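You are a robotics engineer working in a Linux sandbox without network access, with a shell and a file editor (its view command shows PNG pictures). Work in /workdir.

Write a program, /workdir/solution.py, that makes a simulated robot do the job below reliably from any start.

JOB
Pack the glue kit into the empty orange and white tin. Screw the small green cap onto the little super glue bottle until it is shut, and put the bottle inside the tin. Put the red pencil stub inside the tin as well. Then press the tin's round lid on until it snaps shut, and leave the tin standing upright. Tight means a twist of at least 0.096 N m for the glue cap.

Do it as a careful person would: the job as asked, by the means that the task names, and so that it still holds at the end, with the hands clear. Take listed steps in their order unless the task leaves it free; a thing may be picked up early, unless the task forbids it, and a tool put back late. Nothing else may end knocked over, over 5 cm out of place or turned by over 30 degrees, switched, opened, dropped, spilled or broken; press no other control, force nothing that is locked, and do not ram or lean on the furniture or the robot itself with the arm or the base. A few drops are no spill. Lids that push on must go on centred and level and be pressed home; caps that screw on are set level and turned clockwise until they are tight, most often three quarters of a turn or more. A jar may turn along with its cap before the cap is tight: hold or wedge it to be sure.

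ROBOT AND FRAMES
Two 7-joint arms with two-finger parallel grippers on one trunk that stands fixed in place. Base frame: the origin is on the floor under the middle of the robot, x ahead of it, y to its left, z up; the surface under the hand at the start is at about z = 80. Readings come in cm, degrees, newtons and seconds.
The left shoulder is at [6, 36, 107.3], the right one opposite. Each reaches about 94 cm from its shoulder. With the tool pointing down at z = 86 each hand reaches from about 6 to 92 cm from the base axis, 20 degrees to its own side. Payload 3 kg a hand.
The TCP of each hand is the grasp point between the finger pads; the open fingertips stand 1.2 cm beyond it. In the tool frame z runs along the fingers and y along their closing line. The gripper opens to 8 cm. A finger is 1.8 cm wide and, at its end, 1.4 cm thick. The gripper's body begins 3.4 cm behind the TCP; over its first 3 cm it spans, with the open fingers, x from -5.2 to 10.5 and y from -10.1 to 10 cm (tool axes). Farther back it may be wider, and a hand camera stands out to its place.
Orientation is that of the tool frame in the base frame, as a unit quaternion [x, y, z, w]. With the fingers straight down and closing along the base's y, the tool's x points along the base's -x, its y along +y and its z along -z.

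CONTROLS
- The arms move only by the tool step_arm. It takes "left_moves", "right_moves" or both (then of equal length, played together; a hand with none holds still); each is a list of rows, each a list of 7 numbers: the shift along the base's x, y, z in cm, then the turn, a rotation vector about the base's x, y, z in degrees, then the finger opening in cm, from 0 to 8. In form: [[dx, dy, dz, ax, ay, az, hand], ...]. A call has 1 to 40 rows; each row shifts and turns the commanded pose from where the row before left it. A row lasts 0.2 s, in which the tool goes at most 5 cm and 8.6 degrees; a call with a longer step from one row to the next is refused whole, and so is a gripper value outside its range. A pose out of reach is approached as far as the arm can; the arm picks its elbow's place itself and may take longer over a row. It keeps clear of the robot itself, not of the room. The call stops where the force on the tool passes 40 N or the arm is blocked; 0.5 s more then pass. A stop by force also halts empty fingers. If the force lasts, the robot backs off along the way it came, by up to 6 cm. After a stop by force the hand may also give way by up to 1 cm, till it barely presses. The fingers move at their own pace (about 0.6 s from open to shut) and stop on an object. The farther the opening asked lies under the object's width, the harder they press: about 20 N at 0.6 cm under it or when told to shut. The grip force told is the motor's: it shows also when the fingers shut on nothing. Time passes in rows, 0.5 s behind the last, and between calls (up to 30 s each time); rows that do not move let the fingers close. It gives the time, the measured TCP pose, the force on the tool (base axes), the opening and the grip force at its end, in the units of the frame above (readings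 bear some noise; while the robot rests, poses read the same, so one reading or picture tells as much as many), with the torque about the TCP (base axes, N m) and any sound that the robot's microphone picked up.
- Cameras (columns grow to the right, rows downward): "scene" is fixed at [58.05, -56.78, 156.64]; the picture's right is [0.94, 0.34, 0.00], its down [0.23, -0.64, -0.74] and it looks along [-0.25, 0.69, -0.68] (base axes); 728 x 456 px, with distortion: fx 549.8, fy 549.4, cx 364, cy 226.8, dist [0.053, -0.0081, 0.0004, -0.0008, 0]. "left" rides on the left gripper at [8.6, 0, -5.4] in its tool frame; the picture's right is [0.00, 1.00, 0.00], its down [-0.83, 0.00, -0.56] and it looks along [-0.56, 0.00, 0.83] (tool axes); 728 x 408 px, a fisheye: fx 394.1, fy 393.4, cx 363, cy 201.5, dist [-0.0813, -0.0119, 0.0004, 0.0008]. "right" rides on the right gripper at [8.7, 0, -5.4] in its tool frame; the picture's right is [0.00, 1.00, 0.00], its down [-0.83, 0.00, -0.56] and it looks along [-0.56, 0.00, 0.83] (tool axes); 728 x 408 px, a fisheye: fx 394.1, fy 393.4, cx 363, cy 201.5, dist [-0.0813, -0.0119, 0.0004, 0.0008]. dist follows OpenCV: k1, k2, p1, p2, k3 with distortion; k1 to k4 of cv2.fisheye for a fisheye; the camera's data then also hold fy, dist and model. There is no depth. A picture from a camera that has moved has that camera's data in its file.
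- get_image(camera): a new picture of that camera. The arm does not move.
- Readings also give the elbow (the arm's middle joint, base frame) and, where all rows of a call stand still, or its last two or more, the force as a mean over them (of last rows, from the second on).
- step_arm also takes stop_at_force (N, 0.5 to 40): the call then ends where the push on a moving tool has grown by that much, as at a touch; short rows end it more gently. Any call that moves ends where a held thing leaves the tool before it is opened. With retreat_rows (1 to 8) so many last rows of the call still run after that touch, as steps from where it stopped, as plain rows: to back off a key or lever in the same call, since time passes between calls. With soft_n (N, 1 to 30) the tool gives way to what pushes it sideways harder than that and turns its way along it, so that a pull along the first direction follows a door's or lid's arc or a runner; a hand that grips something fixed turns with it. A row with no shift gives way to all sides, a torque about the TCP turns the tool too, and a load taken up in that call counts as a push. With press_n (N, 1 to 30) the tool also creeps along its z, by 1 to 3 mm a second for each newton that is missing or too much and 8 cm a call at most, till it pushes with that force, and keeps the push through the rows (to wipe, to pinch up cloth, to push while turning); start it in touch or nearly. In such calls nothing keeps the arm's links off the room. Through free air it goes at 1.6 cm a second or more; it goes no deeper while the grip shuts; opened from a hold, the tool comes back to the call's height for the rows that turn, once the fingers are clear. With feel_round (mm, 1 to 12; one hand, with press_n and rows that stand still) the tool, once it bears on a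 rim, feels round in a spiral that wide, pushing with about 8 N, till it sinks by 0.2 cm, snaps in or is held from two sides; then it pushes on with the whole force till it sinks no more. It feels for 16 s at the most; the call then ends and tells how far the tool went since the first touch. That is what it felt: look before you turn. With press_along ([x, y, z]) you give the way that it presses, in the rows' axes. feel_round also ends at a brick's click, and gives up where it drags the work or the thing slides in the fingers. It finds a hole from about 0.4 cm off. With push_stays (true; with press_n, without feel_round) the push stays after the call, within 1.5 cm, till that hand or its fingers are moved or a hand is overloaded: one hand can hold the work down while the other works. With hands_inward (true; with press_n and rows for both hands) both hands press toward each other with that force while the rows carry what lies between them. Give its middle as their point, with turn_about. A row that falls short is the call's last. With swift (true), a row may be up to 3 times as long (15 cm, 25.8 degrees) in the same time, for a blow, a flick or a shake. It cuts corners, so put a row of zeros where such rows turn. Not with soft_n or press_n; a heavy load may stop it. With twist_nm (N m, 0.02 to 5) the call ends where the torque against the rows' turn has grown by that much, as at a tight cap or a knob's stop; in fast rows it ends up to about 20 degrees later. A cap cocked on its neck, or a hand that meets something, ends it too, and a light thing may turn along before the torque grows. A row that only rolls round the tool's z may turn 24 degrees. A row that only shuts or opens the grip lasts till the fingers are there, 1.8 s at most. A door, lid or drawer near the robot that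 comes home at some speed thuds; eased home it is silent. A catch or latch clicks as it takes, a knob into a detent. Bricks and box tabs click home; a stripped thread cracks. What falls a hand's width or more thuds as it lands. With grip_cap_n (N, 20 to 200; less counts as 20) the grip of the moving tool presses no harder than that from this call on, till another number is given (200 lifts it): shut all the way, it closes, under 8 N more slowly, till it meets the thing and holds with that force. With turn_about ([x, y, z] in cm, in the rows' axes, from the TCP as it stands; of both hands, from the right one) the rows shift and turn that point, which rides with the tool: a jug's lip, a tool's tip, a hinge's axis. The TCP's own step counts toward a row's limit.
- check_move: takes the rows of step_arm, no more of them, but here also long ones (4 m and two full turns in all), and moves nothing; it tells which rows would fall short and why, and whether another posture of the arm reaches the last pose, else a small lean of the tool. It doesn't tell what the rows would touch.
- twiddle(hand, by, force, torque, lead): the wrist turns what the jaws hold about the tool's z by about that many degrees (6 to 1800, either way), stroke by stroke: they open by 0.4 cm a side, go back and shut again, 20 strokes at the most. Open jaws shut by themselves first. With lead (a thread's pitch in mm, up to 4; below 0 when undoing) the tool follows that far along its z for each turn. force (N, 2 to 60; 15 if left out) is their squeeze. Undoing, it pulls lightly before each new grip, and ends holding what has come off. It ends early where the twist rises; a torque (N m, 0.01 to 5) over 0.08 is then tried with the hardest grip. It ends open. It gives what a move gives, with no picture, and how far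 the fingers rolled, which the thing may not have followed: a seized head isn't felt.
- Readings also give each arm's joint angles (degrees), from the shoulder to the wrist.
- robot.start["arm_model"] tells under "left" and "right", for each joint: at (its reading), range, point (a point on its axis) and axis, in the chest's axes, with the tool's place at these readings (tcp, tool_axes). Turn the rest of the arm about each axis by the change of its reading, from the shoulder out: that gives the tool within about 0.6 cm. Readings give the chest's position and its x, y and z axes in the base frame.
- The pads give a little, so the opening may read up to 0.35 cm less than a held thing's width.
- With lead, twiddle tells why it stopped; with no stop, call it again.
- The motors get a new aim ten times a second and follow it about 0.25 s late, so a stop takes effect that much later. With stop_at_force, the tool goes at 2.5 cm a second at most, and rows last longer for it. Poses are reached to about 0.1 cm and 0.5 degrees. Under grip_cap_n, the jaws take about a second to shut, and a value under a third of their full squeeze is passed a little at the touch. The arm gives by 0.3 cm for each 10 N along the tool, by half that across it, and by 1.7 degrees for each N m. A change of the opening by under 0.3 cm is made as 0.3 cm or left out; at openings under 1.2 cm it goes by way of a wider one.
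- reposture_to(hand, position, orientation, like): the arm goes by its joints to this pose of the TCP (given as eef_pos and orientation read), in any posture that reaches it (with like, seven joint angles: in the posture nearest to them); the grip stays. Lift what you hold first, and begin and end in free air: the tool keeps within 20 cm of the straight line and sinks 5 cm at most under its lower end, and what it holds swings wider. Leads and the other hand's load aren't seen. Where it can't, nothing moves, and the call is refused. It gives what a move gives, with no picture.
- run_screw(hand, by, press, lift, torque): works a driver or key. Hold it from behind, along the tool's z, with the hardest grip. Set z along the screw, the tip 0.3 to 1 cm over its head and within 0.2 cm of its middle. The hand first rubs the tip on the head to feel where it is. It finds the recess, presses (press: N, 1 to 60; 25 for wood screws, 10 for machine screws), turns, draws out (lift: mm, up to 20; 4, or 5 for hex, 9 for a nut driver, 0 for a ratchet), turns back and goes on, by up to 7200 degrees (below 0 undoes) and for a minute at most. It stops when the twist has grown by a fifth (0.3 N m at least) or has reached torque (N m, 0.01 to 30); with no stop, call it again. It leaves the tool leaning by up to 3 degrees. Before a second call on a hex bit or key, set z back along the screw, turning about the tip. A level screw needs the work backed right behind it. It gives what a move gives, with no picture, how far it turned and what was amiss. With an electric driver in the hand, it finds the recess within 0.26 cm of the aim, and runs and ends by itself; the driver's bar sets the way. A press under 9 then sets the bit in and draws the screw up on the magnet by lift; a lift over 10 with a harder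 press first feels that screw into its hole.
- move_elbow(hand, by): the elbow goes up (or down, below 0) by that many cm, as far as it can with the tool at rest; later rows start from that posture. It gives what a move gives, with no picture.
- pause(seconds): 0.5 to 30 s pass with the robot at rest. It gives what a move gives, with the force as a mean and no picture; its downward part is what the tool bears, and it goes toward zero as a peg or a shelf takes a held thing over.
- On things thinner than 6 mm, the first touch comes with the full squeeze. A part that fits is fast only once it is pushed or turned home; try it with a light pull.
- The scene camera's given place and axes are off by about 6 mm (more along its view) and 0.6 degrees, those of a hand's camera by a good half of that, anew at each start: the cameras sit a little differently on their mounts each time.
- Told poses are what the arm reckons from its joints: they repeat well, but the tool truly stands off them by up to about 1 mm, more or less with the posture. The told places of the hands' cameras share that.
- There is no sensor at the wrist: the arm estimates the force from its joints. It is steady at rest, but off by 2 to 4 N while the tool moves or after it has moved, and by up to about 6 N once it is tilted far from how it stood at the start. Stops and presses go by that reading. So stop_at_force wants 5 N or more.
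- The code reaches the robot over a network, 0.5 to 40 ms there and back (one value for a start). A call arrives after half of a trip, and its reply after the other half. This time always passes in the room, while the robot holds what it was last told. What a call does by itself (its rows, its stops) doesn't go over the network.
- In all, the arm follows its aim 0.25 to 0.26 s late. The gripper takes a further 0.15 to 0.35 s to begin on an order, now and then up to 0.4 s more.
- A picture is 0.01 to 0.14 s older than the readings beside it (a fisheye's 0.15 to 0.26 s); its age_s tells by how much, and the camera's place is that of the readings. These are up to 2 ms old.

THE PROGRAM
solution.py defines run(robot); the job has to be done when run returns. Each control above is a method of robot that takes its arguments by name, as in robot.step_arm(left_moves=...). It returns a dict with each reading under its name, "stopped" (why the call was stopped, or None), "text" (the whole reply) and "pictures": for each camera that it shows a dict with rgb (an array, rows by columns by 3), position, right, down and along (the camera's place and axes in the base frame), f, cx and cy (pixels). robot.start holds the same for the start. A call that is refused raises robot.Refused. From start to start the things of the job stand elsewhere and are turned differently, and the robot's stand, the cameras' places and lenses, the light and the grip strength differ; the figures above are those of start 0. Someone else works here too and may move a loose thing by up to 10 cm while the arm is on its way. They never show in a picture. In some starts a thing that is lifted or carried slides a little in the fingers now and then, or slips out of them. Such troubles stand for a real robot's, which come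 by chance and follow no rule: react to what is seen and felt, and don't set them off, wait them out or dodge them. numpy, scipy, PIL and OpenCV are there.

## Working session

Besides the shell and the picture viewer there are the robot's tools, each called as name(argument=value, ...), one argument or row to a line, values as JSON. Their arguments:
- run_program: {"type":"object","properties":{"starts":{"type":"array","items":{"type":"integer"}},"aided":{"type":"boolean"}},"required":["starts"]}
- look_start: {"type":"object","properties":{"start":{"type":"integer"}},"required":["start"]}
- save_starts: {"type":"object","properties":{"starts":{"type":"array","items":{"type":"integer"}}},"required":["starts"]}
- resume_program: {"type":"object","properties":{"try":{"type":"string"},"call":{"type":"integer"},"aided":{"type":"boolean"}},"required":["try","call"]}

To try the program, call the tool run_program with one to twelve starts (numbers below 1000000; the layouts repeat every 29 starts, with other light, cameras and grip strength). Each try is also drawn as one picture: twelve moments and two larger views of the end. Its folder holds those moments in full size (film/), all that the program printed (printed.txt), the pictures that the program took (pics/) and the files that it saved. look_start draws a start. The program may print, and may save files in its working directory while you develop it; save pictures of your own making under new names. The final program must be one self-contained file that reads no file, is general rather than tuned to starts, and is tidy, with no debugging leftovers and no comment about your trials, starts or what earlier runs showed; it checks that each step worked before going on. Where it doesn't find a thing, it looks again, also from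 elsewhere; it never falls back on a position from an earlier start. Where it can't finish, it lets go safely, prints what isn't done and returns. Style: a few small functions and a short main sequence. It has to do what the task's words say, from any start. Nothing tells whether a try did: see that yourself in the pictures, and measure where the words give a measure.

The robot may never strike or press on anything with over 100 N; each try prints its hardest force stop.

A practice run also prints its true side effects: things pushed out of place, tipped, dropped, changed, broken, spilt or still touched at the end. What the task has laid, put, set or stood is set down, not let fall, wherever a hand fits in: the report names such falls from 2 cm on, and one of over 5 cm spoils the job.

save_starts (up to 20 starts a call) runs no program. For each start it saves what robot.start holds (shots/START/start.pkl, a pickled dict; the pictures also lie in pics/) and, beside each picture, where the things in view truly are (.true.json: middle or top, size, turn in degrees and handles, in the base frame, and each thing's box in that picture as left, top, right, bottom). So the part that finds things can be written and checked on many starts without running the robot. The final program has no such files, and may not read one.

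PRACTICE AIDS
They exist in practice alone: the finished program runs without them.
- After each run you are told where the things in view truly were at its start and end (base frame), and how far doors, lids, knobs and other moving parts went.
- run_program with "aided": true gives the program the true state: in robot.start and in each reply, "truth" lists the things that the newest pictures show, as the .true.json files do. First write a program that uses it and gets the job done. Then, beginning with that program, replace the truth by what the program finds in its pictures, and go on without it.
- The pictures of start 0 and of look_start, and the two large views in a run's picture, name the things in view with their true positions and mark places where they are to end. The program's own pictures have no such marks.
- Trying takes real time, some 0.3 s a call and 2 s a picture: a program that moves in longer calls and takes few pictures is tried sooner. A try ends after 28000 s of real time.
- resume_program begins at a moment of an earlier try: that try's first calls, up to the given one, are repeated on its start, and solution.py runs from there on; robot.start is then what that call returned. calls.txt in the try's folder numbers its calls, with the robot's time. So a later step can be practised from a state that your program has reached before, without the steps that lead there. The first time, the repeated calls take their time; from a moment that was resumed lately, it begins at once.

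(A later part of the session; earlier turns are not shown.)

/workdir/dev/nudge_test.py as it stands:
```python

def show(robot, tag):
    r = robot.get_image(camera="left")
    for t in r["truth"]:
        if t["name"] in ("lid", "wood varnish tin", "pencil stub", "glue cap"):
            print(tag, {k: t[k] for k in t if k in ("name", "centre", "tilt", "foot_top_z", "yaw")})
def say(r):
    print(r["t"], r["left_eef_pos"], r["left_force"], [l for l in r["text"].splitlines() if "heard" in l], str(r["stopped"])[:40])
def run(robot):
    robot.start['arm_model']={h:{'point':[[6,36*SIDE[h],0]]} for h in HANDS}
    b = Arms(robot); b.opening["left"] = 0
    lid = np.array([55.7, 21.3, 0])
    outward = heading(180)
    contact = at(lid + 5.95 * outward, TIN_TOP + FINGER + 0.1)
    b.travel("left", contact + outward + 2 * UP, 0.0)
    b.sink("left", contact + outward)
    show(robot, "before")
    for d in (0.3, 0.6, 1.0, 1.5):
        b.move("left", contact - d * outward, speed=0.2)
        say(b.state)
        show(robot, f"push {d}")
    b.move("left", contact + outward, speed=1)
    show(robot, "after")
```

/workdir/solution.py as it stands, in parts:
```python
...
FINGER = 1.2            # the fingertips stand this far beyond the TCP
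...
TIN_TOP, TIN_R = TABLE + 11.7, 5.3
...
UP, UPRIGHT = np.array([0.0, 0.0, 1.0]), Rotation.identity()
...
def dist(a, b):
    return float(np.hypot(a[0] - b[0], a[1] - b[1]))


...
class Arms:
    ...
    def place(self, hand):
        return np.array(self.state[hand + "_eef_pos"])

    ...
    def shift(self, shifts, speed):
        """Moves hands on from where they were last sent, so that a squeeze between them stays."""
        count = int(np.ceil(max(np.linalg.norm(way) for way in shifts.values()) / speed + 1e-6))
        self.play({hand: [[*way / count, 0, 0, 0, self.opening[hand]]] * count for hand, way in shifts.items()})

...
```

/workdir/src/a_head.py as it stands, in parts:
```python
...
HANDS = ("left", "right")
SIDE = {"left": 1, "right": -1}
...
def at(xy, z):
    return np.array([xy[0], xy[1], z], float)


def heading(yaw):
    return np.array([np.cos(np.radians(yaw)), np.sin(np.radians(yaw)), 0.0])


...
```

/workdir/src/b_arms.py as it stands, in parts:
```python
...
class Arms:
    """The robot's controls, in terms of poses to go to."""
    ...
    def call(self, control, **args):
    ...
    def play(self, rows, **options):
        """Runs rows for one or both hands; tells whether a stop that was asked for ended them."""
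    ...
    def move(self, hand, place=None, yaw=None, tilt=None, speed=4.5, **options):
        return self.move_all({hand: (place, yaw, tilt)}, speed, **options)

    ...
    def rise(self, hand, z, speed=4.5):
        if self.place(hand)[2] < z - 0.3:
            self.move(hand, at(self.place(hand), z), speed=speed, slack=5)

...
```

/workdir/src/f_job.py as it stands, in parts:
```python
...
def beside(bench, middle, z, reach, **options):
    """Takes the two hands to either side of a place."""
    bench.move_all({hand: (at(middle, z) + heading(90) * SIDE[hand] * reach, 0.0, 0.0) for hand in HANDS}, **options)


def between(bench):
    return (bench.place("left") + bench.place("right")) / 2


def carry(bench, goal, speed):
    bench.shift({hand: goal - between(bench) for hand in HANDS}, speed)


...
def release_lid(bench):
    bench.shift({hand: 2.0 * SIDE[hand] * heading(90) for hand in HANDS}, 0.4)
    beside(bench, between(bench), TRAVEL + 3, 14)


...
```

```bash
cd /workdir && cat > dev/wiggle_test.py <<'EOF'

def show(robot, tag):
    r = robot.get_image(camera="left")
    T = {t["name"]: t for t in r["truth"]}
    l, t = T.get("lid"), T.get("wood varnish tin")
    print(tag, l["centre"], l["foot_top_z"], l["yaw"], "tin", t["centre"], t["yaw"])
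def say(r):
    print("   ", r["t"], r["left_eef_pos"], r["left_force"], [l for l in r["text"].splitlines() if "heard" in l], str(r["stopped"])[:60])
def run(robot):
    robot.start['arm_model']={h:{'point':[[6,36*SIDE[h],0]]} for h in HANDS}
    b = Arms(robot); b.opening["left"] = 0
    lid = np.array([55.7, 21.3, 0])
    def down():
        b.move("left", at(lid, 94.5), 0.0, speed=2)
        b.move("left", at(lid, 93.3), speed=0.2)
    for radius in (0.2, 0.5):
        down()
        pts = np.array([[0, 0]] + [radius * heading(a)[:2] for a in range(0, 721, 30)] + [[0, 0]])
        rows = [[0, 0, 0, 0, 0, 0, 0]] * 6 + [[*d, 0, 0, 0, 0, 0] for d in np.diff(pts, axis=0)]
        say(b.call("step_arm", left_moves=np.round(rows, 4).tolist(), press_n=28))
        b.rise("left", 94.5)
        show(robot, f"circle {radius}")
    down()
    rows = [[0, 0, 0, 0, 0, 0, 0]] * 6 + ([[0, 0, 0, 0, 0, 3, 0]] * 4 + [[0, 0, 0, 0, 0, -3, 0]] * 8 + [[0, 0, 0, 0, 0, 3, 0]] * 4) * 2
    say(b.call("step_arm", left_moves=rows, press_n=28))
    b.rise("left", 94.5)
    show(robot, "twist")
    down()
    say(b.call("step_arm", left_moves=[[0, 0, 0, 0, 0, 0, 0]] * 3, press_n=30, feel_round=3))
    print(b.state["text"][-300:])
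    b.rise("left", 94.5)
    show(robot, "feel")
    down()
    say(b.call("step_arm", left_moves=[[0, 0, -0.5, 0, 0, 0, 0]] * 5))
    b.rise("left", 94.5)
    show(robot, "quick")
EOF
(cat src/a_head.py src/b_arms.py; cat dev/wiggle_test.py) > solution.py
```

```text
(no output)
```

resume_program(
  try="runs/049_start56",
  call=370,
  aided=true,
)

```text
start 56: the program ran to its end; ended at 576 s after 25 calls; force stops 1, the hardest at 46 N; side effects: none; picture: runs/057_start56/film.png
truly, at the start (base frame, cm): super glue bottle middle [50.6, 32.6, 83.9], turned 38.0 degrees; wood varnish tin middle [63.9, 20.0, 85.8], turned -93.0 degrees; pencil stub middle [57.7, 1.8, 80.4], turned -146.0 degrees; sanding block middle [62.5, -17.0, 81.5], turned -82.0 degrees; bar clamp screw handle middle [76.4, -7.9, 81.3], turned to 0.0 degrees (shut -432.0, open 4032.0); bar clamp clutch lever middle [83.1, -12.9, 81.3], turned to -0.0 degrees (shut 0.0, open 14.0); bar clamp pad middle [80.6, -18.6, 81.3], slid to 0.0 (shut -0.3, open 2.8); bar clamp jaw middle [84.6, -14.1, 81.3], slid to 12.25 (shut 3.0, open 32.5); glue cap middle [52.0, 20.0, 81.4], turned -90.0 degrees; bar clamp middle [81.9, -10.8, 81.3], turned -68.0 degrees; pine spacer block middle [76.5, 35.0, 80.9], turned -10.0 degrees; digital caliper middle [90.4, -1.9, 80.4], turned -89.0 degrees; lid middle [48.0, -28.0, 80.2], turned -90.0 degrees; caliper slider middle [91.3, 5.2, 80.8], slid to 0.0 (shut 0.0, open 15.0)
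truly, at the end (base frame, cm): super glue bottle middle [56.9, 20.3, 84.3], turned -10.0 degrees; wood varnish tin middle [55.9, 20.9, 85.8], turned -92.0 degrees; lid middle [55.9, 20.9, 92.1], turned -89.0 degrees; pine spacer block middle [76.5, 35.0, 80.9], turned -10.0 degrees; clamping batten middle [84.5, 35.0, 80.9], turned -84.0 degrees; bar clamp screw handle middle [76.4, -7.9, 81.3], turned to 0.0 degrees (shut -432.0, open 4032.0); sanding block middle [62.5, -17.0, 81.5], turned -82.0 degrees; caliper slider middle [91.3, 5.2, 80.8], slid to 0.0 (shut 0.0, open 15.0); maple test piece middle [64.0, -63.5, 80.9], turned -86.0 degrees; digital caliper middle [90.4, -1.9, 80.4], turned -89.0 degrees; torn glue card middle [65.6, -34.7, 80.0], turned -15.0 degrees
truly, parts that move: bar clamp screw handle turns from -432 (shut) to 4032 (open) degrees: 0 at the start, 0 to 0 on the way, 0 at the end; bar clamp clutch lever turns from 0 (shut) to 14 (open) degrees: -0 at the start, -0 to -0 on the way, -0 at the end; bar clamp pad slides from -3 (shut) to 28 (open) mm: 0 at the start, 0 to 0 on the way, 0 at the end; bar clamp jaw slides from 30 (shut) to 325 (open) mm: 122.5 at the start, 122.5 to 122.5 on the way, 122.5 at the end; caliper slider slides from 0 (shut) to 150 (open) mm: 0 at the start, 0 to 0 on the way, 0 at the end
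    530.0 [55.91, 21.21, 93.44] [-1.4, -0.3, 27.1] [] None
circle 0.2 [55.8, 21.2, 92.1] [91.9, 92.2] -90.0 tin [55.8, 21.2, 85.8] -94.0
    539.9 [56.18, 20.95, 93.44] [3.4, -3.6, 26.0] [] None
circle 0.5 [55.9, 21.0, 92.1] [91.9, 92.2] -90.0 tin [55.9, 21.0, 85.9] -94.0
    551.0 [56.03, 21.19, 93.42] [-0.1, 0.1, 25.5] [] None
twist [55.8, 21.1, 92.1] [91.9, 92.2] -90.0 tin [55.9, 21.1, 85.8] -93.0
    570.9 [55.73, 21.56, 93.47] [-3.9, -1.0, 11.0] [] None
0.5, -29.5, 82.9, 8.7]
right_elbow: [-7.79, -51.39, 132.61]
left joints allow a turn about the tool's z of: [230.0, -100.0]
the left tool went since the first touch: [-0.05, 0.29, 0.0]
chest position: [-0.0, -0.01, 107.31]
chest axes: [[1.0, 0.0, 0.0002], [0.0, 1.0, 0.0001], [-0.0002, -0.0001, 1.0]]
feel [55.8, 21.4, 92.1] [91.9, 92.2] -89.0 tin [55.8, 21.4, 85.8] -92.0
    575.7 [55.87, 21.28, 93.46] [-1.9, 0.0, 6.8] [] stopped in row 5 (left hand): the force on the tool passed i
quick [55.9, 20.9, 92.1] [91.9, 92.2] -89.0 tin [55.9, 20.9, 85.8] -92.0
```

```bash
cd /workdir && (cat src/a_head.py src/b_arms.py; cat dev/nudge_test.py) > solution.py
```

```text
(no output)
```

resume_program(
  try="runs/049_start56",
  call=368,
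  aided=true,
)

```text
start 56: the program ran to its end; ended at 522 s after 15 calls; force stops 0; side effects: none; picture: runs/058_start56/film.png
truly, at the start (base frame, cm): super glue bottle middle [50.6, 32.6, 83.9], turned 38.0 degrees; wood varnish tin middle [63.9, 20.0, 85.8], turned -93.0 degrees; pencil stub middle [57.7, 1.8, 80.4], turned -146.0 degrees; sanding block middle [62.5, -17.0, 81.5], turned -82.0 degrees; bar clamp screw handle middle [76.4, -7.9, 81.3], turned to 0.0 degrees (shut -432.0, open 4032.0); bar clamp clutch lever middle [83.1, -12.9, 81.3], turned to -0.0 degrees (shut 0.0, open 14.0); bar clamp pad middle [80.6, -18.6, 81.3], slid to 0.0 (shut -0.3, open 2.8); bar clamp jaw middle [84.6, -14.1, 81.3], slid to 12.25 (shut 3.0, open 32.5); glue cap middle [52.0, 20.0, 81.4], turned -90.0 degrees; bar clamp middle [81.9, -10.8, 81.3], turned -68.0 degrees; pine spacer block middle [76.5, 35.0, 80.9], turned -10.0 degrees; digital caliper middle [90.4, -1.9, 80.4], turned -89.0 degrees; lid middle [48.0, -28.0, 80.2], turned -90.0 degrees; caliper slider middle [91.3, 5.2, 80.8], slid to 0.0 (shut 0.0, open 15.0)
truly, at the end (base frame, cm): wood varnish tin middle [57.3, 21.5, 85.8], turned -97.0 degrees; lid middle [57.4, 21.5, 92.1], turned -88.0 degrees; pine spacer block middle [76.5, 35.0, 80.9], turned -10.0 degrees; clamping batten middle [84.5, 35.0, 80.9], turned -84.0 degrees; bar clamp screw handle middle [76.4, -7.9, 81.3], turned to 0.0 degrees (shut -432.0, open 4032.0); sanding block middle [62.5, -17.0, 81.5], turned -82.0 degrees; maple test piece middle [64.0, -63.5, 80.9], turned -86.0 degrees; torn glue card middle [65.6, -34.7, 80.0], turned -15.0 degrees
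truly, parts that move: bar clamp screw handle turns from -432 (shut) to 4032 (open) degrees: 0 at the start, 0 to 0 on the way, 0 at the end; bar clamp clutch lever turns from 0 (shut) to 14 (open) degrees: -0 at the start, -0 to -0 on the way, -0 at the end; bar clamp pad slides from -3 (shut) to 28 (open) mm: 0 at the start, 0 to 0 on the way, 0 at the end; bar clamp jaw slides from 30 (shut) to 325 (open) mm: 122.5 at the start, 122.5 to 122.5 on the way, 122.5 at the end; caliper slider slides from 0 (shut) to 150 (open) mm: 0 at the start, 0 to 0 on the way, 0 at the end
before {'name': 'wood varnish tin', 'centre': [55.7, 21.3, 85.8], 'yaw': -94.0, 'tilt': 0, 'foot_top_z': [80.0, 91.7]}
before {'name': 'lid', 'centre': [55.7, 21.3, 92.1], 'yaw': -90.0, 'tilt': 0, 'foot_top_z': [91.9, 92.2]}
517.9 [50.06, 21.24, 92.98] [-2.1, 0.3, 2.1] [] None
push 0.3 {'name': 'wood varnish tin', 'centre': [56.2, 21.3, 85.9], 'yaw': -95.0, 'tilt': 0, 'foot_top_z': [80.0, 91.7]}
push 0.3 {'name': 'lid', 'centre': [56.2, 21.3, 92.1], 'yaw': -90.0, 'tilt': 0, 'foot_top_z': [91.9, 92.2]}
518.9 [50.37, 21.3, 93.02] [-2.2, 2.3, 1.7] [] None
push 0.6 {'name': 'wood varnish tin', 'centre': [56.5, 21.4, 85.9], 'yaw': -95.0, 'tilt': 0, 'foot_top_z': [80.0, 91.7]}
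push 0.6 {'name': 'lid', 'centre': [56.5, 21.4, 92.1], 'yaw': -89.0, 'tilt': 0, 'foot_top_z': [91.9, 92.3]}
519.8 [50.71, 21.37, 92.99] [-2.5, 1.5, 1.3] [] None
push 1.0 {'name': 'wood varnish tin', 'centre': [56.8, 21.4, 85.8], 'yaw': -96.0, 'tilt': 0, 'foot_top_z': [80.0, 91.7]}
push 1.0 {'name': 'lid', 'centre': [56.9, 21.4, 92.1], 'yaw': -90.0, 'tilt': 0, 'foot_top_z': [91.9, 92.2]}
521.0 [51.24, 21.2, 92.99] [-2.6, 2.1, 0.9] [] None
push 1.5 {'name': 'wood varnish tin', 'centre': [57.3, 21.5, 85.8], 'yaw': -97.0, 'tilt': 0, 'foot_top_z': [80.0, 91.7]}
push 1.5 {'name': 'lid', 'centre': [57.4, 21.5, 92.1], 'yaw': -88.0, 'tilt': 0, 'foot_top_z': [91.9, 92.2]}
after {'name': 'wood varnish tin', 'centre': [57.3, 21.5, 85.8], 'yaw': -97.0, 'tilt': 0, 'foot_top_z': [80.0, 91.7]}
after {'name': 'lid', 'centre': [57.4, 21.5, 92.1], 'yaw': -88.0, 'tilt': 0, 'foot_top_z': [91.9, 92.2]}
```

```bash
cd /workdir && cat > dev/lift_test.py <<'EOF'

def show(robot, tag):
    r = robot.get_image(camera="left")
    T = {t["name"]: t for t in r["truth"]}
    l, t = T.get("lid"), T.get("wood varnish tin")
    print(tag, l["centre"], l["foot_top_z"], l["yaw"], "tin", t["centre"], t["foot_top_z"], t["yaw"])
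def run(robot):
    robot.start['arm_model']={h:{'point':[[6,36*SIDE[h],0]]} for h in HANDS}
    b = Arms(robot)
    lid = np.array([55.7, 21.3, 0])
    b.rise("left", 100)
    b.move("left", at(lid, 100) + 14 * heading(90), 0.0)
    beside(b, lid, 100, 14)
    beside(b, lid, TIN_TOP + FINGER + 0.2, LID_REACH, speed=1)
    print(b.place("left"), b.place("right"))
    show(robot, "before")
    inward = (dist(b.place("left"), b.place("right")) - LID_GRIP) / 2
    b.shift({hand: -SIDE[hand] * inward * heading(90) for hand in HANDS}, 0.17)
    print(b.place("left"), b.place("right"), b.state["left_force"], b.state["right_force"])
    show(robot, "squeezed")
    carry(b, between(b) + 1.5 * UP, 0.3)
    print(b.place("left"), b.place("right"), b.state["left_force"], b.state["right_force"], b.sounds)
    show(robot, "lifted")
    carry(b, between(b) - 1.4 * UP, 0.3)
    release_lid(b)
    show(robot, "after")
    print(b.sounds)
EOF
(cat src/[a-f]_*.py | grep -v -E '^\s*note\('; cat dev/lift_test.py) > solution.py
```

```text
(no output)
```

resume_program(
  try="runs/049_start56",
  call=370,
  aided=true,
)

```text
start 56: the program ran to its end; ended at 537 s after 13 calls; force stops 0; side effects: none; picture: runs/059_start56/film.png
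truly, at the start (base frame, cm): super glue bottle middle [50.6, 32.6, 83.9], turned 38.0 degrees; wood varnish tin middle [63.9, 20.0, 85.8], turned -93.0 degrees; pencil stub middle [57.7, 1.8, 80.4], turned -146.0 degrees; sanding block middle [62.5, -17.0, 81.5], turned -82.0 degrees; bar clamp screw handle middle [76.4, -7.9, 81.3], turned to 0.0 degrees (shut -432.0, open 4032.0); bar clamp clutch lever middle [83.1, -12.9, 81.3], turned to -0.0 degrees (shut 0.0, open 14.0); bar clamp pad middle [80.6, -18.6, 81.3], slid to 0.0 (shut -0.3, open 2.8); bar clamp jaw middle [84.6, -14.1, 81.3], slid to 12.25 (shut 3.0, open 32.5); glue cap middle [52.0, 20.0, 81.4], turned -90.0 degrees; bar clamp middle [81.9, -10.8, 81.3], turned -68.0 degrees; pine spacer block middle [76.5, 35.0, 80.9], turned -10.0 degrees; digital caliper middle [90.4, -1.9, 80.4], turned -89.0 degrees; lid middle [48.0, -28.0, 80.2], turned -90.0 degrees; caliper slider middle [91.3, 5.2, 80.8], slid to 0.0 (shut 0.0, open 15.0)
truly, at the end (base frame, cm): super glue bottle middle [56.5, 20.7, 84.3], turned -12.0 degrees; wood varnish tin middle [55.7, 21.3, 85.8], turned -94.0 degrees; lid middle [55.7, 21.3, 92.1], turned -90.0 degrees; glue cap middle [56.5, 20.7, 87.1], turned -10.0 degrees; pine spacer block middle [76.5, 35.0, 80.9], turned -10.0 degrees; sanding block middle [62.5, -17.0, 81.5], turned -82.0 degrees; bar clamp screw handle middle [76.4, -7.9, 81.3], turned to 0.0 degrees (shut -432.0, open 4032.0); clamping batten middle [84.5, 35.0, 80.9], turned -84.0 degrees; bar clamp clutch lever middle [83.1, -12.9, 81.3], turned to -0.0 degrees (shut 0.0, open 14.0); bar clamp jaw middle [84.6, -14.1, 81.3], slid to 12.25 (shut 3.0, open 32.5); caliper slider middle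 [91.3, 5.2, 80.8], slid to 0.0 (shut 0.0, open 15.0); bar clamp pad middle [80.6, -18.6, 81.3], slid to 0.0 (shut -0.3, open 2.8); digital caliper middle [90.4, -1.9, 80.4], turned -89.0 degrees; bar clamp middle [81.9, -10.8, 81.3], turned -68.0 degrees
truly, parts that move: bar clamp screw handle turns from -432 (shut) to 4032 (open) degrees: 0 at the start, 0 to 0 on the way, 0 at the end; bar clamp clutch lever turns from 0 (shut) to 14 (open) degrees: -0 at the start, -0 to -0 on the way, -0 at the end; bar clamp pad slides from -3 (shut) to 28 (open) mm: 0 at the start, 0 to 0 on the way, 0 at the end; bar clamp jaw slides from 30 (shut) to 325 (open) mm: 122.5 at the start, 122.5 to 122.5 on the way, 122.5 at the end; caliper slider slides from 0 (shut) to 150 (open) mm: 0 at the start, 0 to 0 on the way, 0 at the end
[55.7  32.89 93.02] [55.78  9.64 93.18]
before [55.7, 21.3, 92.1] [91.9, 92.2] -90.0 tin [55.7, 21.3, 85.8] [80.0, 91.7] -94.0
[55.68 31.8  93.04] [55.83 10.72 93.27] [0.4, 8.6, 2.6] [1.5, -6.4, 1.3]
squeezed [55.7, 21.3, 92.1] [91.9, 92.2] -89.0 tin [55.8, 21.3, 85.8] [80.0, 91.7] -94.0
[55.72 31.8  94.5 ] [55.85 10.73 94.58] [-1.7, 10.0, -0.4] [2.7, -6.5, -0.1] 
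lifted [55.8, 21.3, 93.4] [93.1, 93.7] -89.0 tin [55.8, 21.4, 87.2] [81.3, 93.2] -94.0
after [55.7, 21.3, 92.1] [91.9, 92.2] -90.0 tin [55.7, 21.3, 85.8] [80.0, 91.7] -94.0
```

resume_program(
  try="runs/049_start56",
  call=368,
  aided=true,
)

```text
start 56: the program ran to its end; ended at 528 s after 13 calls; force stops 0; side effects: none; picture: runs/060_start56/film.png
truly, at the start (base frame, cm): super glue bottle middle [50.6, 32.6, 83.9], turned 38.0 degrees; wood varnish tin middle [63.9, 20.0, 85.8], turned -93.0 degrees; pencil stub middle [57.7, 1.8, 80.4], turned -146.0 degrees; sanding block middle [62.5, -17.0, 81.5], turned -82.0 degrees; bar clamp screw handle middle [76.4, -7.9, 81.3], turned to 0.0 degrees (shut -432.0, open 4032.0); bar clamp clutch lever middle [83.1, -12.9, 81.3], turned to -0.0 degrees (shut 0.0, open 14.0); bar clamp pad middle [80.6, -18.6, 81.3], slid to 0.0 (shut -0.3, open 2.8); bar clamp jaw middle [84.6, -14.1, 81.3], slid to 12.25 (shut 3.0, open 32.5); glue cap middle [52.0, 20.0, 81.4], turned -90.0 degrees; bar clamp middle [81.9, -10.8, 81.3], turned -68.0 degrees; pine spacer block middle [76.5, 35.0, 80.9], turned -10.0 degrees; digital caliper middle [90.4, -1.9, 80.4], turned -89.0 degrees; lid middle [48.0, -28.0, 80.2], turned -90.0 degrees; caliper slider middle [91.3, 5.2, 80.8], slid to 0.0 (shut 0.0, open 15.0)
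truly, at the end (base frame, cm): wood varnish tin middle [55.7, 21.3, 85.8], turned -94.0 degrees; lid middle [55.7, 21.3, 92.1], turned -90.0 degrees; glue cap middle [56.4, 20.7, 87.1], turned -11.0 degrees; pine spacer block middle [76.5, 35.0, 80.9], turned -10.0 degrees; sanding block middle [62.5, -17.0, 81.5], turned -82.0 degrees; bar clamp screw handle middle [76.4, -7.9, 81.3], turned to 0.0 degrees (shut -432.0, open 4032.0); clamping batten middle [84.5, 35.0, 80.9], turned -84.0 degrees; bar clamp clutch lever middle [83.1, -12.9, 81.3], turned to -0.0 degrees (shut 0.0, open 14.0); caliper slider middle [91.3, 5.2, 80.8], slid to 0.0 (shut 0.0, open 15.0); bar clamp jaw middle [84.6, -14.1, 81.3], slid to 12.25 (shut 3.0, open 32.5); bar clamp pad middle [80.6, -18.6, 81.3], slid to 0.0 (shut -0.3, open 2.8); digital caliper middle [90.4, -1.9, 80.4], turned -89.0 degrees; bar clamp middle [81.9, -10.8, 81.3], turned -68.0 degrees
truly, parts that move: bar clamp screw handle turns from -432 (shut) to 4032 (open) degrees: 0 at the start, 0 to 0 on the way, 0 at the end; bar clamp clutch lever turns from 0 (shut) to 14 (open) degrees: -0 at the start, -0 to -0 on the way, -0 at the end; bar clamp pad slides from -3 (shut) to 28 (open) mm: 0 at the start, 0 to 0 on the way, 0 at the end; bar clamp jaw slides from 30 (shut) to 325 (open) mm: 122.5 at the start, 122.5 to 122.5 on the way, 122.5 at the end; caliper slider slides from 0 (shut) to 150 (open) mm: 0 at the start, 0 to 0 on the way, 0 at the end
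[55.67 32.86 93.02] [55.78  9.62 93.09]
before [55.7, 21.3, 92.1] [91.9, 92.2] -90.0 tin [55.7, 21.3, 85.8] [80.0, 91.7] -94.0
[55.75 31.78 93.05] [55.82 10.7  93.13] [-1.1, 9.4, 2.1] [1.0, -8.2, 3.6]
squeezed [55.7, 21.3, 92.1] [91.9, 92.2] -90.0 tin [55.7, 21.3, 85.8] [80.0, 91.7] -94.0
[55.69 31.79 94.53] [55.82 10.73 94.49] [-1.4, 7.3, 1.5] [1.2, -9.2, -0.1] 
lifted [55.7, 21.3, 93.4] [93.2, 93.7] -90.0 tin [55.7, 21.3, 85.8] [80.0, 91.7] -94.0
after [55.7, 21.3, 92.1] [91.9, 92.2] -90.0 tin [55.7, 21.3, 85.8] [80.0, 91.7] -94.0
```

```bash
cd /workdir && for d in runs/039_start94 runs/039_start96; do tail -12 $d/calls.txt | paste -sd' '; tail -6 $d/log.txt | cut -c1-200; done; cat > dev/press2.py <<'EOF'

def show(robot, tag, hand):
    r = robot.get_image(camera=hand)
    T = {t["name"]: t for t in r["truth"]}
    l, t = T.get("lid"), T.get("wood varnish tin")
    print(tag, l["centre"], l["foot_top_z"], "tin", t["centre"])
def run(robot):
    robot.start['arm_model']={h:{'point':[[6,36*SIDE[h],0]]} for h in HANDS}
    b = Arms(robot)
    hand = min(HANDS, key=lambda h: b.place(h)[2]); b.opening[hand] = 0
    def say(): print("   ", b.state["t"], b.place(hand), b.state[hand + "_force"], b.sounds)
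    say()
    if MODE == "steps":
        for i in range(36):
            b.shift({hand: -0.06 * UP}, 1)
            if b.sounds: break
        say()
    elif MODE == "creep":
        b.play({hand: [[0, 0, 0, 0, 0, 0, 0]] * 20}, press_n=26)
        say()
    elif MODE == "quick":
        b.move(hand, at(b.place(hand), TIN_TOP + FINGER - 0.9), speed=0.3, slack=5)
        say()
    elif MODE == "plain":
        b.move(hand, at(b.place(hand), TIN_TOP + FINGER - 1.5), speed=SPEED, slack=5, stop_at_force=34)
        say()
    b.rise(hand, 96)
    show(robot, "after", hand)
EOF
cat > dev/pm.sh <<'EOF'
#!/bin/bash
cd /workdir; (cat src/a_head.py src/b_arms.py; echo "MODE='$1'; SPEED=${2:-0.06}"; cat dev/press2.py) > solution.py
EOF
chmod +x dev/pm.sh; dev/pm.sh steps
```

```text
310 415.7 s get_image 311 418.8 s step_arm 312 419.5 s step_arm 313 420.5 s pause 314 420.6 s get_image 315 423.9 s step_arm 316 430.6 s step_arm 317 431.3 s step_arm 318 432.3 s pause 319 432.3 s get_image 320 433.2 s step_arm 321 436.1 s step_arm
398 lid offset [-0.29, 0.07, 0.0]
420    true [0.0, 0.0] 91.90 0
420 lid offset [-0.04, -0.06, 0.0]
431 STOP _run_module_as_main>_run_code>shut_tin>press_lid>move>move_all>play stopped in row 31 (right hand): the force on the tool changed by as much as was asked; the [-1.6, 0.2, -0.3] [-0.5, 0.9, 4.
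432 shut [0.1, 0.0] 91.90 0
436 end
302 410.1 s get_image 303 413.1 s step_arm 304 413.9 s step_arm 305 414.9 s pause 306 414.9 s get_image 307 418.4 s step_arm 308 425.2 s step_arm 309 426.0 s step_arm 310 427.0 s pause 311 427.0 s get_image 312 428.0 s step_arm 313 430.7 s step_arm
394 lid over [-0.12, 0.03, -1.18] [0.14, -0.01, 0.0]
415    true [0.0, 0.0] 91.90 0
415 lid offset [-0.09, 0.09, 0.0]
425 STOP _run_module_as_main>_run_code>shut_tin>press_lid>move>move_all>play stopped in row 31 (left hand): the force on the tool changed by as much as was asked; the  [0.3, 1.1, 3.0] [-0.6, -0.2, -0.
427 shut [0.0, -0.1] 91.90 0
431 end
```

resume_program(
  try="runs/039_start94",
  call=315,
  aided=true,
)

```text
start 94: the program ran to its end; ended at 437 s after 19 calls; force stops 0; side effects: none; picture: runs/061_start94/film.png
truly, at the start (base frame, cm): super glue bottle middle [59.7, 15.3, 83.9], turned 153.0 degrees; wood varnish tin middle [38.4, -13.7, 85.8], turned 63.0 degrees; pencil stub middle [37.4, -30.7, 80.4], turned 114.0 degrees; lid middle [48.0, -28.0, 80.2], turned -90.0 degrees; sanding block middle [62.5, -17.0, 81.5], turned -82.0 degrees; glue cap middle [52.0, 20.0, 81.4], turned -90.0 degrees; torn glue card middle [65.6, -34.7, 80.0], turned -15.0 degrees
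truly, at the end (base frame, cm): super glue bottle middle [39.5, 0.0, 84.3], turned -145.0 degrees; wood varnish tin middle [38.8, 0.7, 85.8], turned 63.0 degrees; pencil stub middle [38.6, 1.8, 80.8], turned 45.0 degrees; lid middle [38.8, 0.7, 91.9], turned -89.0 degrees; glue cap middle [39.5, 0.0, 87.1], turned 26.0 degrees; sanding block middle [62.5, -17.0, 81.5], turned -82.0 degrees; bar clamp screw handle middle [76.4, -7.9, 81.3], turned to 0.0 degrees (shut -432.0, open 4032.0)
truly, parts that move: bar clamp screw handle turns from -432 (shut) to 4032 (open) degrees: 0 at the start, 0 to 0 on the way, 0 at the end; bar clamp pad slides from -3 (shut) to 28 (open) mm: 0 at the start, 0 to 0 on the way, 0 at the end; bar clamp clutch lever turns from 0 (shut) to 14 (open) degrees: -0 at the start, -0 to -0 on the way, -0 at the end; bar clamp jaw slides from 30 (shut) to 325 (open) mm: 122.5 at the start, 122.5 to 122.5 on the way, 122.5 at the end; caliper slider slides from 0 (shut) to 150 (open) mm: 0 at the start, 0 to 0 on the way, 0 at the end
    423.9 [38.74  0.85 93.85] [-0.8, 0.7, -0.1] 
    435.9 [38.75  0.87 93.3 ] [-3.8, 0.9, 11.4] heard: snap
after [38.8, 0.7, 91.9] [91.8, 92.1] tin [38.8, 0.7, 85.8]
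```

resume_program(
  try="runs/039_start96",
  call=307,
  aided=true,
)

```text
start 96: the program ran to its end; ended at 432 s after 19 calls; force stops 0; side effects: none; picture: runs/062_start96/film.png
truly, at the start (base frame, cm): super glue bottle middle [62.9, -2.5, 83.9], turned -160.0 degrees; wood varnish tin middle [50.9, 2.3, 85.8], turned 91.0 degrees; pencil stub middle [39.7, -4.1, 80.4], turned 18.0 degrees; torn glue card middle [65.6, -29.7, 80.0], turned -15.0 degrees; glue cap middle [52.0, 25.0, 81.4], turned -90.0 degrees; lid middle [48.0, -23.0, 80.2], turned -90.0 degrees; sanding block middle [62.5, -12.0, 81.5], turned -82.0 degrees; card shim middle [78.5, -27.5, 80.0], turned -78.0 degrees; card shim middle [81.0, -33.5, 80.0], turned -110.0 degrees; bar clamp pad middle [80.6, -13.6, 81.3], slid to 0.0 (shut -0.3, open 2.8); maple test piece middle [64.0, -58.5, 80.9], turned -86.0 degrees
truly, at the end (base frame, cm): wood varnish tin middle [47.3, 8.2, 85.8], turned 92.0 degrees; lid middle [47.3, 8.2, 91.9], turned -88.0 degrees; sanding block middle [62.5, -12.0, 81.5], turned -82.0 degrees; bar clamp screw handle middle [76.4, -2.9, 81.3], turned to 0.0 degrees (shut -432.0, open 4032.0); bar clamp clutch lever middle [83.1, -7.9, 81.3], turned to -0.0 degrees (shut 0.0, open 14.0); bar clamp pad middle [80.6, -13.6, 81.3], slid to 0.0 (shut -0.3, open 2.8); maple test piece middle [64.0, -58.5, 80.9], turned -86.0 degrees; bar clamp jaw middle [84.6, -9.1, 81.3], slid to 12.25 (shut 3.0, open 32.5); torn glue card middle [65.6, -29.7, 80.0], turned -15.0 degrees
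truly, parts that move: bar clamp pad slides from -3 (shut) to 28 (open) mm: 0 at the start, 0 to 0 on the way, 0 at the end; bar clamp screw handle turns from -432 (shut) to 4032 (open) degrees: 0 at the start, 0 to 0 on the way, 0 at the end; bar clamp clutch lever turns from 0 (shut) to 14 (open) degrees: -0 at the start, -0 to -0 on the way, -0 at the end; bar clamp jaw slides from 30 (shut) to 325 (open) mm: 122.5 at the start, 122.5 to 122.5 on the way, 122.5 at the end; caliper slider slides from 0 (shut) to 150 (open) mm: 0 at the start, 0 to 0 on the way, 0 at the end
    418.4 [47.36  8.14 93.77] [0.0, 0.1, 0.6] 
    430.8 [47.4   8.12 93.33] [-1.1, 2.2, 15.0] heard: snap
after [47.3, 8.2, 91.9] [91.8, 92.1] tin [47.3, 8.2, 85.8]
```

```bash
cd /workdir && dev/pm.sh plain 0.075
```

```text
(no output)
```

resume_program(
  try="runs/049_start56",
  call=368,
  aided=true,
)

```text
start 56: the program ran to its end; ended at 520 s after 3 calls; force stops 0; side effects: none; picture: runs/063_start56/film.png
truly, at the start (base frame, cm): super glue bottle middle [50.6, 32.6, 83.9], turned 38.0 degrees; wood varnish tin middle [63.9, 20.0, 85.8], turned -93.0 degrees; pencil stub middle [57.7, 1.8, 80.4], turned -146.0 degrees; sanding block middle [62.5, -17.0, 81.5], turned -82.0 degrees; bar clamp screw handle middle [76.4, -7.9, 81.3], turned to 0.0 degrees (shut -432.0, open 4032.0); bar clamp clutch lever middle [83.1, -12.9, 81.3], turned to -0.0 degrees (shut 0.0, open 14.0); bar clamp pad middle [80.6, -18.6, 81.3], slid to 0.0 (shut -0.3, open 2.8); bar clamp jaw middle [84.6, -14.1, 81.3], slid to 12.25 (shut 3.0, open 32.5); glue cap middle [52.0, 20.0, 81.4], turned -90.0 degrees; bar clamp middle [81.9, -10.8, 81.3], turned -68.0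 degrees; pine spacer block middle [76.5, 35.0, 80.9], turned -10.0 degrees; digital caliper middle [90.4, -1.9, 80.4], turned -89.0 degrees; lid middle [48.0, -28.0, 80.2], turned -90.0 degrees; caliper slider middle [91.3, 5.2, 80.8], slid to 0.0 (shut 0.0, open 15.0)
truly, at the end (base frame, cm): wood varnish tin middle [55.7, 21.3, 85.8], turned -94.0 degrees; lid middle [55.7, 21.3, 91.9], turned -90.0 degrees; pine spacer block middle [76.5, 35.0, 80.9], turned -10.0 degrees; clamping batten middle [84.5, 35.0, 80.9], turned -84.0 degrees; bar clamp screw handle middle [76.4, -7.9, 81.3], turned to 0.0 degrees (shut -432.0, open 4032.0); sanding block middle [62.5, -17.0, 81.5], turned -82.0 degrees; caliper slider middle [91.3, 5.2, 80.8], slid to 0.0 (shut 0.0, open 15.0); maple test piece middle [64.0, -63.5, 80.9], turned -86.0 degrees; torn glue card middle [65.6, -34.7, 80.0], turned -15.0 degrees
truly, parts that move: bar clamp screw handle turns from -432 (shut) to 4032 (open) degrees: 0 at the start, 0 to 0 on the way, 0 at the end; bar clamp clutch lever turns from 0 (shut) to 14 (open) degrees: -0 at the start, -0 to -0 on the way, -0 at the end; bar clamp pad slides from -3 (shut) to 28 (open) mm: 0 at the start, 0 to 0 on the way, 0 at the end; bar clamp jaw slides from 30 (shut) to 325 (open) mm: 122.5 at the start, 122.5 to 122.5 on the way, 122.5 at the end; caliper slider slides from 0 (shut) to 150 (open) mm: 0 at the start, 0 to 0 on the way, 0 at the end
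    512.1 [55.68 21.21 93.83] [-1.6, 1.9, 2.9] 
    519.0 [55.8  21.14 93.34] [-0.5, 2.5, 6.5] heard: snap
after [55.7, 21.3, 91.9] [91.8, 92.1] tin [55.7, 21.3, 85.8]
```

resume_program(
  try="runs/039_start94",
  call=315,
  aided=true,
)

```text
start 94: the program ran to its end; ended at 430 s after 3 calls; force stops 0; side effects: none; picture: runs/064_start94/film.png
truly, at the start (base frame, cm): super glue bottle middle [59.7, 15.3, 83.9], turned 153.0 degrees; wood varnish tin middle [38.4, -13.7, 85.8], turned 63.0 degrees; pencil stub middle [37.4, -30.7, 80.4], turned 114.0 degrees; lid middle [48.0, -28.0, 80.2], turned -90.0 degrees; sanding block middle [62.5, -17.0, 81.5], turned -82.0 degrees; glue cap middle [52.0, 20.0, 81.4], turned -90.0 degrees; torn glue card middle [65.6, -34.7, 80.0], turned -15.0 degrees
truly, at the end (base frame, cm): wood varnish tin middle [38.8, 0.7, 85.8], turned 63.0 degrees; lid middle [38.8, 0.7, 91.9], turned -89.0 degrees; glue cap middle [39.6, 0.1, 87.1], turned 26.0 degrees; sanding block middle [62.5, -17.0, 81.5], turned -82.0 degrees; bar clamp screw handle middle [76.4, -7.9, 81.3], turned to 0.0 degrees (shut -432.0, open 4032.0)
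truly, parts that move: bar clamp screw handle turns from -432 (shut) to 4032 (open) degrees: 0 at the start, 0 to 0 on the way, 0 at the end
    423.9 [38.74  0.85 93.85] [-0.8, 0.7, -0.1] 
    429.8 [38.84  0.9  93.29] [-1.0, -0.4, 3.4] heard: snap
after [38.8, 0.7, 91.9] [91.8, 92.1] tin [38.8, 0.7, 85.8]
```

resume_program(
  try="runs/039_start96",
  call=307,
  aided=true,
)

```text
start 96: the program ran to its end; ended at 426 s after 3 calls; force stops 0; side effects: none; picture: runs/065_start96/film.png
truly, at the start (base frame, cm): super glue bottle middle [62.9, -2.5, 83.9], turned -160.0 degrees; wood varnish tin middle [50.9, 2.3, 85.8], turned 91.0 degrees; pencil stub middle [39.7, -4.1, 80.4], turned 18.0 degrees; torn glue card middle [65.6, -29.7, 80.0], turned -15.0 degrees; glue cap middle [52.0, 25.0, 81.4], turned -90.0 degrees; lid middle [48.0, -23.0, 80.2], turned -90.0 degrees; sanding block middle [62.5, -12.0, 81.5], turned -82.0 degrees; card shim middle [78.5, -27.5, 80.0], turned -78.0 degrees; card shim middle [81.0, -33.5, 80.0], turned -110.0 degrees; bar clamp pad middle [80.6, -13.6, 81.3], slid to 0.0 (shut -0.3, open 2.8); maple test piece middle [64.0, -58.5, 80.9], turned -86.0 degrees
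truly, at the end (base frame, cm): wood varnish tin middle [47.4, 8.2, 85.8], turned 92.0 degrees; lid middle [47.4, 8.2, 91.9], turned -88.0 degrees; sanding block middle [62.5, -12.0, 81.5], turned -82.0 degrees; bar clamp screw handle middle [76.4, -2.9, 81.3], turned to 0.0 degrees (shut -432.0, open 4032.0); bar clamp clutch lever middle [83.1, -7.9, 81.3], turned to -0.0 degrees (shut 0.0, open 14.0); maple test piece middle [64.0, -58.5, 80.9], turned -86.0 degrees; bar clamp pad middle [80.6, -13.6, 81.3], slid to 0.0 (shut -0.3, open 2.8); bar clamp jaw middle [84.6, -9.1, 81.3], slid to 12.25 (shut 3.0, open 32.5); torn glue card middle [65.6, -29.7, 80.0], turned -15.0 degrees
truly, parts that move: bar clamp pad slides from -3 (shut) to 28 (open) mm: 0 at the start, 0 to 0 on the way, 0 at the end; bar clamp screw handle turns from -432 (shut) to 4032 (open) degrees: 0 at the start, 0 to 0 on the way, 0 at the end; bar clamp clutch lever turns from 0 (shut) to 14 (open) degrees: -0 at the start, -0 to -0 on the way, -0 at the end; bar clamp jaw slides from 30 (shut) to 325 (open) mm: 122.5 at the start, 122.5 to 122.5 on the way, 122.5 at the end
    418.4 [47.36  8.14 93.77] [0.0, 0.1, 0.6] 
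    424.8 [47.43  8.09 93.35] [0.0, 0.6, 3.6] heard: snap
after [47.4, 8.2, 91.9] [91.8, 92.1] tin [47.4, 8.2, 85.8]
```

```bash
cd /workdir && sed -i '/for k in range(2):/,$d' dev/press_test.py && (cat src/a_head.py src/b_arms.py; echo "NROWS=22"; cat dev/press_test.py) > solution.py
```

```text
(no output)
```

resume_program(
  try="runs/049_start56",
  call=368,
  aided=true,
)

```text
start 56: the program ran to its end; ended at 518 s after 4 calls; force stops 0; side effects: none; picture: runs/066_start56/film.png
truly, at the start (base frame, cm): super glue bottle middle [50.6, 32.6, 83.9], turned 38.0 degrees; wood varnish tin middle [63.9, 20.0, 85.8], turned -93.0 degrees; pencil stub middle [57.7, 1.8, 80.4], turned -146.0 degrees; sanding block middle [62.5, -17.0, 81.5], turned -82.0 degrees; bar clamp screw handle middle [76.4, -7.9, 81.3], turned to 0.0 degrees (shut -432.0, open 4032.0); bar clamp clutch lever middle [83.1, -12.9, 81.3], turned to -0.0 degrees (shut 0.0, open 14.0); bar clamp pad middle [80.6, -18.6, 81.3], slid to 0.0 (shut -0.3, open 2.8); bar clamp jaw middle [84.6, -14.1, 81.3], slid to 12.25 (shut 3.0, open 32.5); glue cap middle [52.0, 20.0, 81.4], turned -90.0 degrees; bar clamp middle [81.9, -10.8, 81.3], turned -68.0 degrees; pine spacer block middle [76.5, 35.0, 80.9], turned -10.0 degrees; digital caliper middle [90.4, -1.9, 80.4], turned -89.0 degrees; lid middle [48.0, -28.0, 80.2], turned -90.0 degrees; caliper slider middle [91.3, 5.2, 80.8], slid to 0.0 (shut 0.0, open 15.0)
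truly, at the end (base frame, cm): wood varnish tin middle [55.7, 21.3, 85.8], turned -94.0 degrees; lid middle [55.7, 21.3, 91.9], turned -90.0 degrees; pine spacer block middle [76.5, 35.0, 80.9], turned -10.0 degrees; clamping batten middle [84.5, 35.0, 80.9], turned -84.0 degrees; bar clamp screw handle middle [76.4, -7.9, 81.3], turned to 0.0 degrees (shut -432.0, open 4032.0); sanding block middle [62.5, -17.0, 81.5], turned -82.0 degrees; caliper slider middle [91.3, 5.2, 80.8], slid to 0.0 (shut 0.0, open 15.0); maple test piece middle [64.0, -63.5, 80.9], turned -86.0 degrees; torn glue card middle [65.6, -34.7, 80.0], turned -15.0 degrees
truly, parts that move: bar clamp screw handle turns from -432 (shut) to 4032 (open) degrees: 0 at the start, 0 to 0 on the way, 0 at the end; bar clamp clutch lever turns from 0 (shut) to 14 (open) degrees: -0 at the start, -0 to -0 on the way, -0 at the end; bar clamp pad slides from -3 (shut) to 28 (open) mm: 0 at the start, 0 to 0 on the way, 0 at the end; bar clamp jaw slides from 30 (shut) to 325 (open) mm: 122.5 at the start, 122.5 to 122.5 on the way, 122.5 at the end; caliper slider slides from 0 (shut) to 150 (open) mm: 0 at the start, 0 to 0 on the way, 0 at the end
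512.1 [55.68, 21.21, 93.83] [-1.6, 1.9, 2.9] [] None
41 [np.float64(0.0), np.float64(0.0), np.float64(-0.059268292682926646), np.float64(0.00559261961323314), np.float64(-0.002789311325793773), np.float64(1.3649799731097232e-07), 0]
517.0 [55.79, 21.18, 93.32] [-3.8, 4.2, 19.7] ['heard: snap'] None
pressed {'name': 'lid', 'centre': [55.7, 21.3, 91.9], 'tilt': 0, 'foot_top_z': [91.7, 92.1]}
518.2 [55.63, 21.21, 98.52] [-0.1, 1.5, 1.4] [] None
after {'name': 'lid', 'centre': [55.7, 21.3, 91.9], 'tilt': 0, 'foot_top_z': [91.8, 92.1]}
```

```bash
cd /workdir && (cat src/a_head.py src/b_arms.py; echo "NROWS=26"; cat dev/press_test.py) > solution.py
```

```text
(no output)
```

resume_program(
  try="runs/049_start56",
  call=368,
  aided=true,
)

```text
start 56: the program ran to its end; ended at 519 s after 4 calls; force stops 0; side effects: none; picture: runs/067_start56/film.png
truly, at the start (base frame, cm): super glue bottle middle [50.6, 32.6, 83.9], turned 38.0 degrees; wood varnish tin middle [63.9, 20.0, 85.8], turned -93.0 degrees; pencil stub middle [57.7, 1.8, 80.4], turned -146.0 degrees; sanding block middle [62.5, -17.0, 81.5], turned -82.0 degrees; bar clamp screw handle middle [76.4, -7.9, 81.3], turned to 0.0 degrees (shut -432.0, open 4032.0); bar clamp clutch lever middle [83.1, -12.9, 81.3], turned to -0.0 degrees (shut 0.0, open 14.0); bar clamp pad middle [80.6, -18.6, 81.3], slid to 0.0 (shut -0.3, open 2.8); bar clamp jaw middle [84.6, -14.1, 81.3], slid to 12.25 (shut 3.0, open 32.5); glue cap middle [52.0, 20.0, 81.4], turned -90.0 degrees; bar clamp middle [81.9, -10.8, 81.3], turned -68.0 degrees; pine spacer block middle [76.5, 35.0, 80.9], turned -10.0 degrees; digital caliper middle [90.4, -1.9, 80.4], turned -89.0 degrees; lid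 middle [48.0, -28.0, 80.2], turned -90.0 degrees; caliper slider middle [91.3, 5.2, 80.8], slid to 0.0 (shut 0.0, open 15.0)
truly, at the end (base frame, cm): wood varnish tin middle [55.7, 21.3, 85.8], turned -94.0 degrees; lid middle [55.7, 21.3, 92.1], turned -90.0 degrees; pine spacer block middle [76.5, 35.0, 80.9], turned -10.0 degrees; clamping batten middle [84.5, 35.0, 80.9], turned -84.0 degrees; bar clamp screw handle middle [76.4, -7.9, 81.3], turned to 0.0 degrees (shut -432.0, open 4032.0); sanding block middle [62.5, -17.0, 81.5], turned -82.0 degrees; caliper slider middle [91.3, 5.2, 80.8], slid to 0.0 (shut 0.0, open 15.0); maple test piece middle [64.0, -63.5, 80.9], turned -86.0 degrees; torn glue card middle [65.6, -34.7, 80.0], turned -15.0 degrees
truly, parts that move: bar clamp screw handle turns from -432 (shut) to 4032 (open) degrees: 0 at the start, 0 to 0 on the way, 0 at the end; bar clamp clutch lever turns from 0 (shut) to 14 (open) degrees: -0 at the start, -0 to -0 on the way, -0 at the end; bar clamp pad slides from -3 (shut) to 28 (open) mm: 0 at the start, 0 to 0 on the way, 0 at the end; bar clamp jaw slides from 30 (shut) to 325 (open) mm: 122.5 at the start, 122.5 to 122.5 on the way, 122.5 at the end; caliper slider slides from 0 (shut) to 150 (open) mm: 0 at the start, 0 to 0 on the way, 0 at the end
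512.1 [55.68, 21.21, 93.83] [-1.6, 1.9, 2.9] [] None
41 [np.float64(0.0), np.float64(0.0), np.float64(-0.059268292682926646), np.float64(0.00559261961323314), np.float64(-0.002789311325793773), np.float64(1.3649799731097232e-07), 0]
517.8 [55.78, 21.18, 93.43] [-5.3, 4.1, 25.6] ['heard: snap'] None
pressed {'name': 'lid', 'centre': [55.8, 21.3, 92.0], 'tilt': 0, 'foot_top_z': [91.9, 92.2]}
519.0 [55.61, 21.21, 98.23] [-0.1, 1.3, -0.3] [] None
after {'name': 'lid', 'centre': [55.7, 21.3, 92.1], 'tilt': 0, 'foot_top_z': [91.9, 92.2]}
```

```bash
cd /workdir && cp dev/clean_049.py solution.py && python3 - <<'EOF'
from PIL import Image, ImageDraw
import glob
ims=[]
for s in (27,28,44,46,47,50,53,54,56,57,70,73):
    f=sorted(glob.glob(f'runs/049_start{s}/film/*.png'))[-1]
    im=Image.open(f).convert('RGB'); w,h=im.size
    im=im.crop((0,int(h*0.35),w,h)).resize((520,int(520*h*0.65/w)))
    ImageDraw.Draw(im).text((4,4),str(s),fill='yellow'); ims.append(im)
W,H=ims[0].size
m=Image.new('RGB',(W*3,H*4))
for i,im in enumerate(ims): m.paste(im,((i%3)*W,(i//3)*H))
m.save('/tmp/m.png'); print(m.size)
EOF
```

```text
(1560, 844)
```

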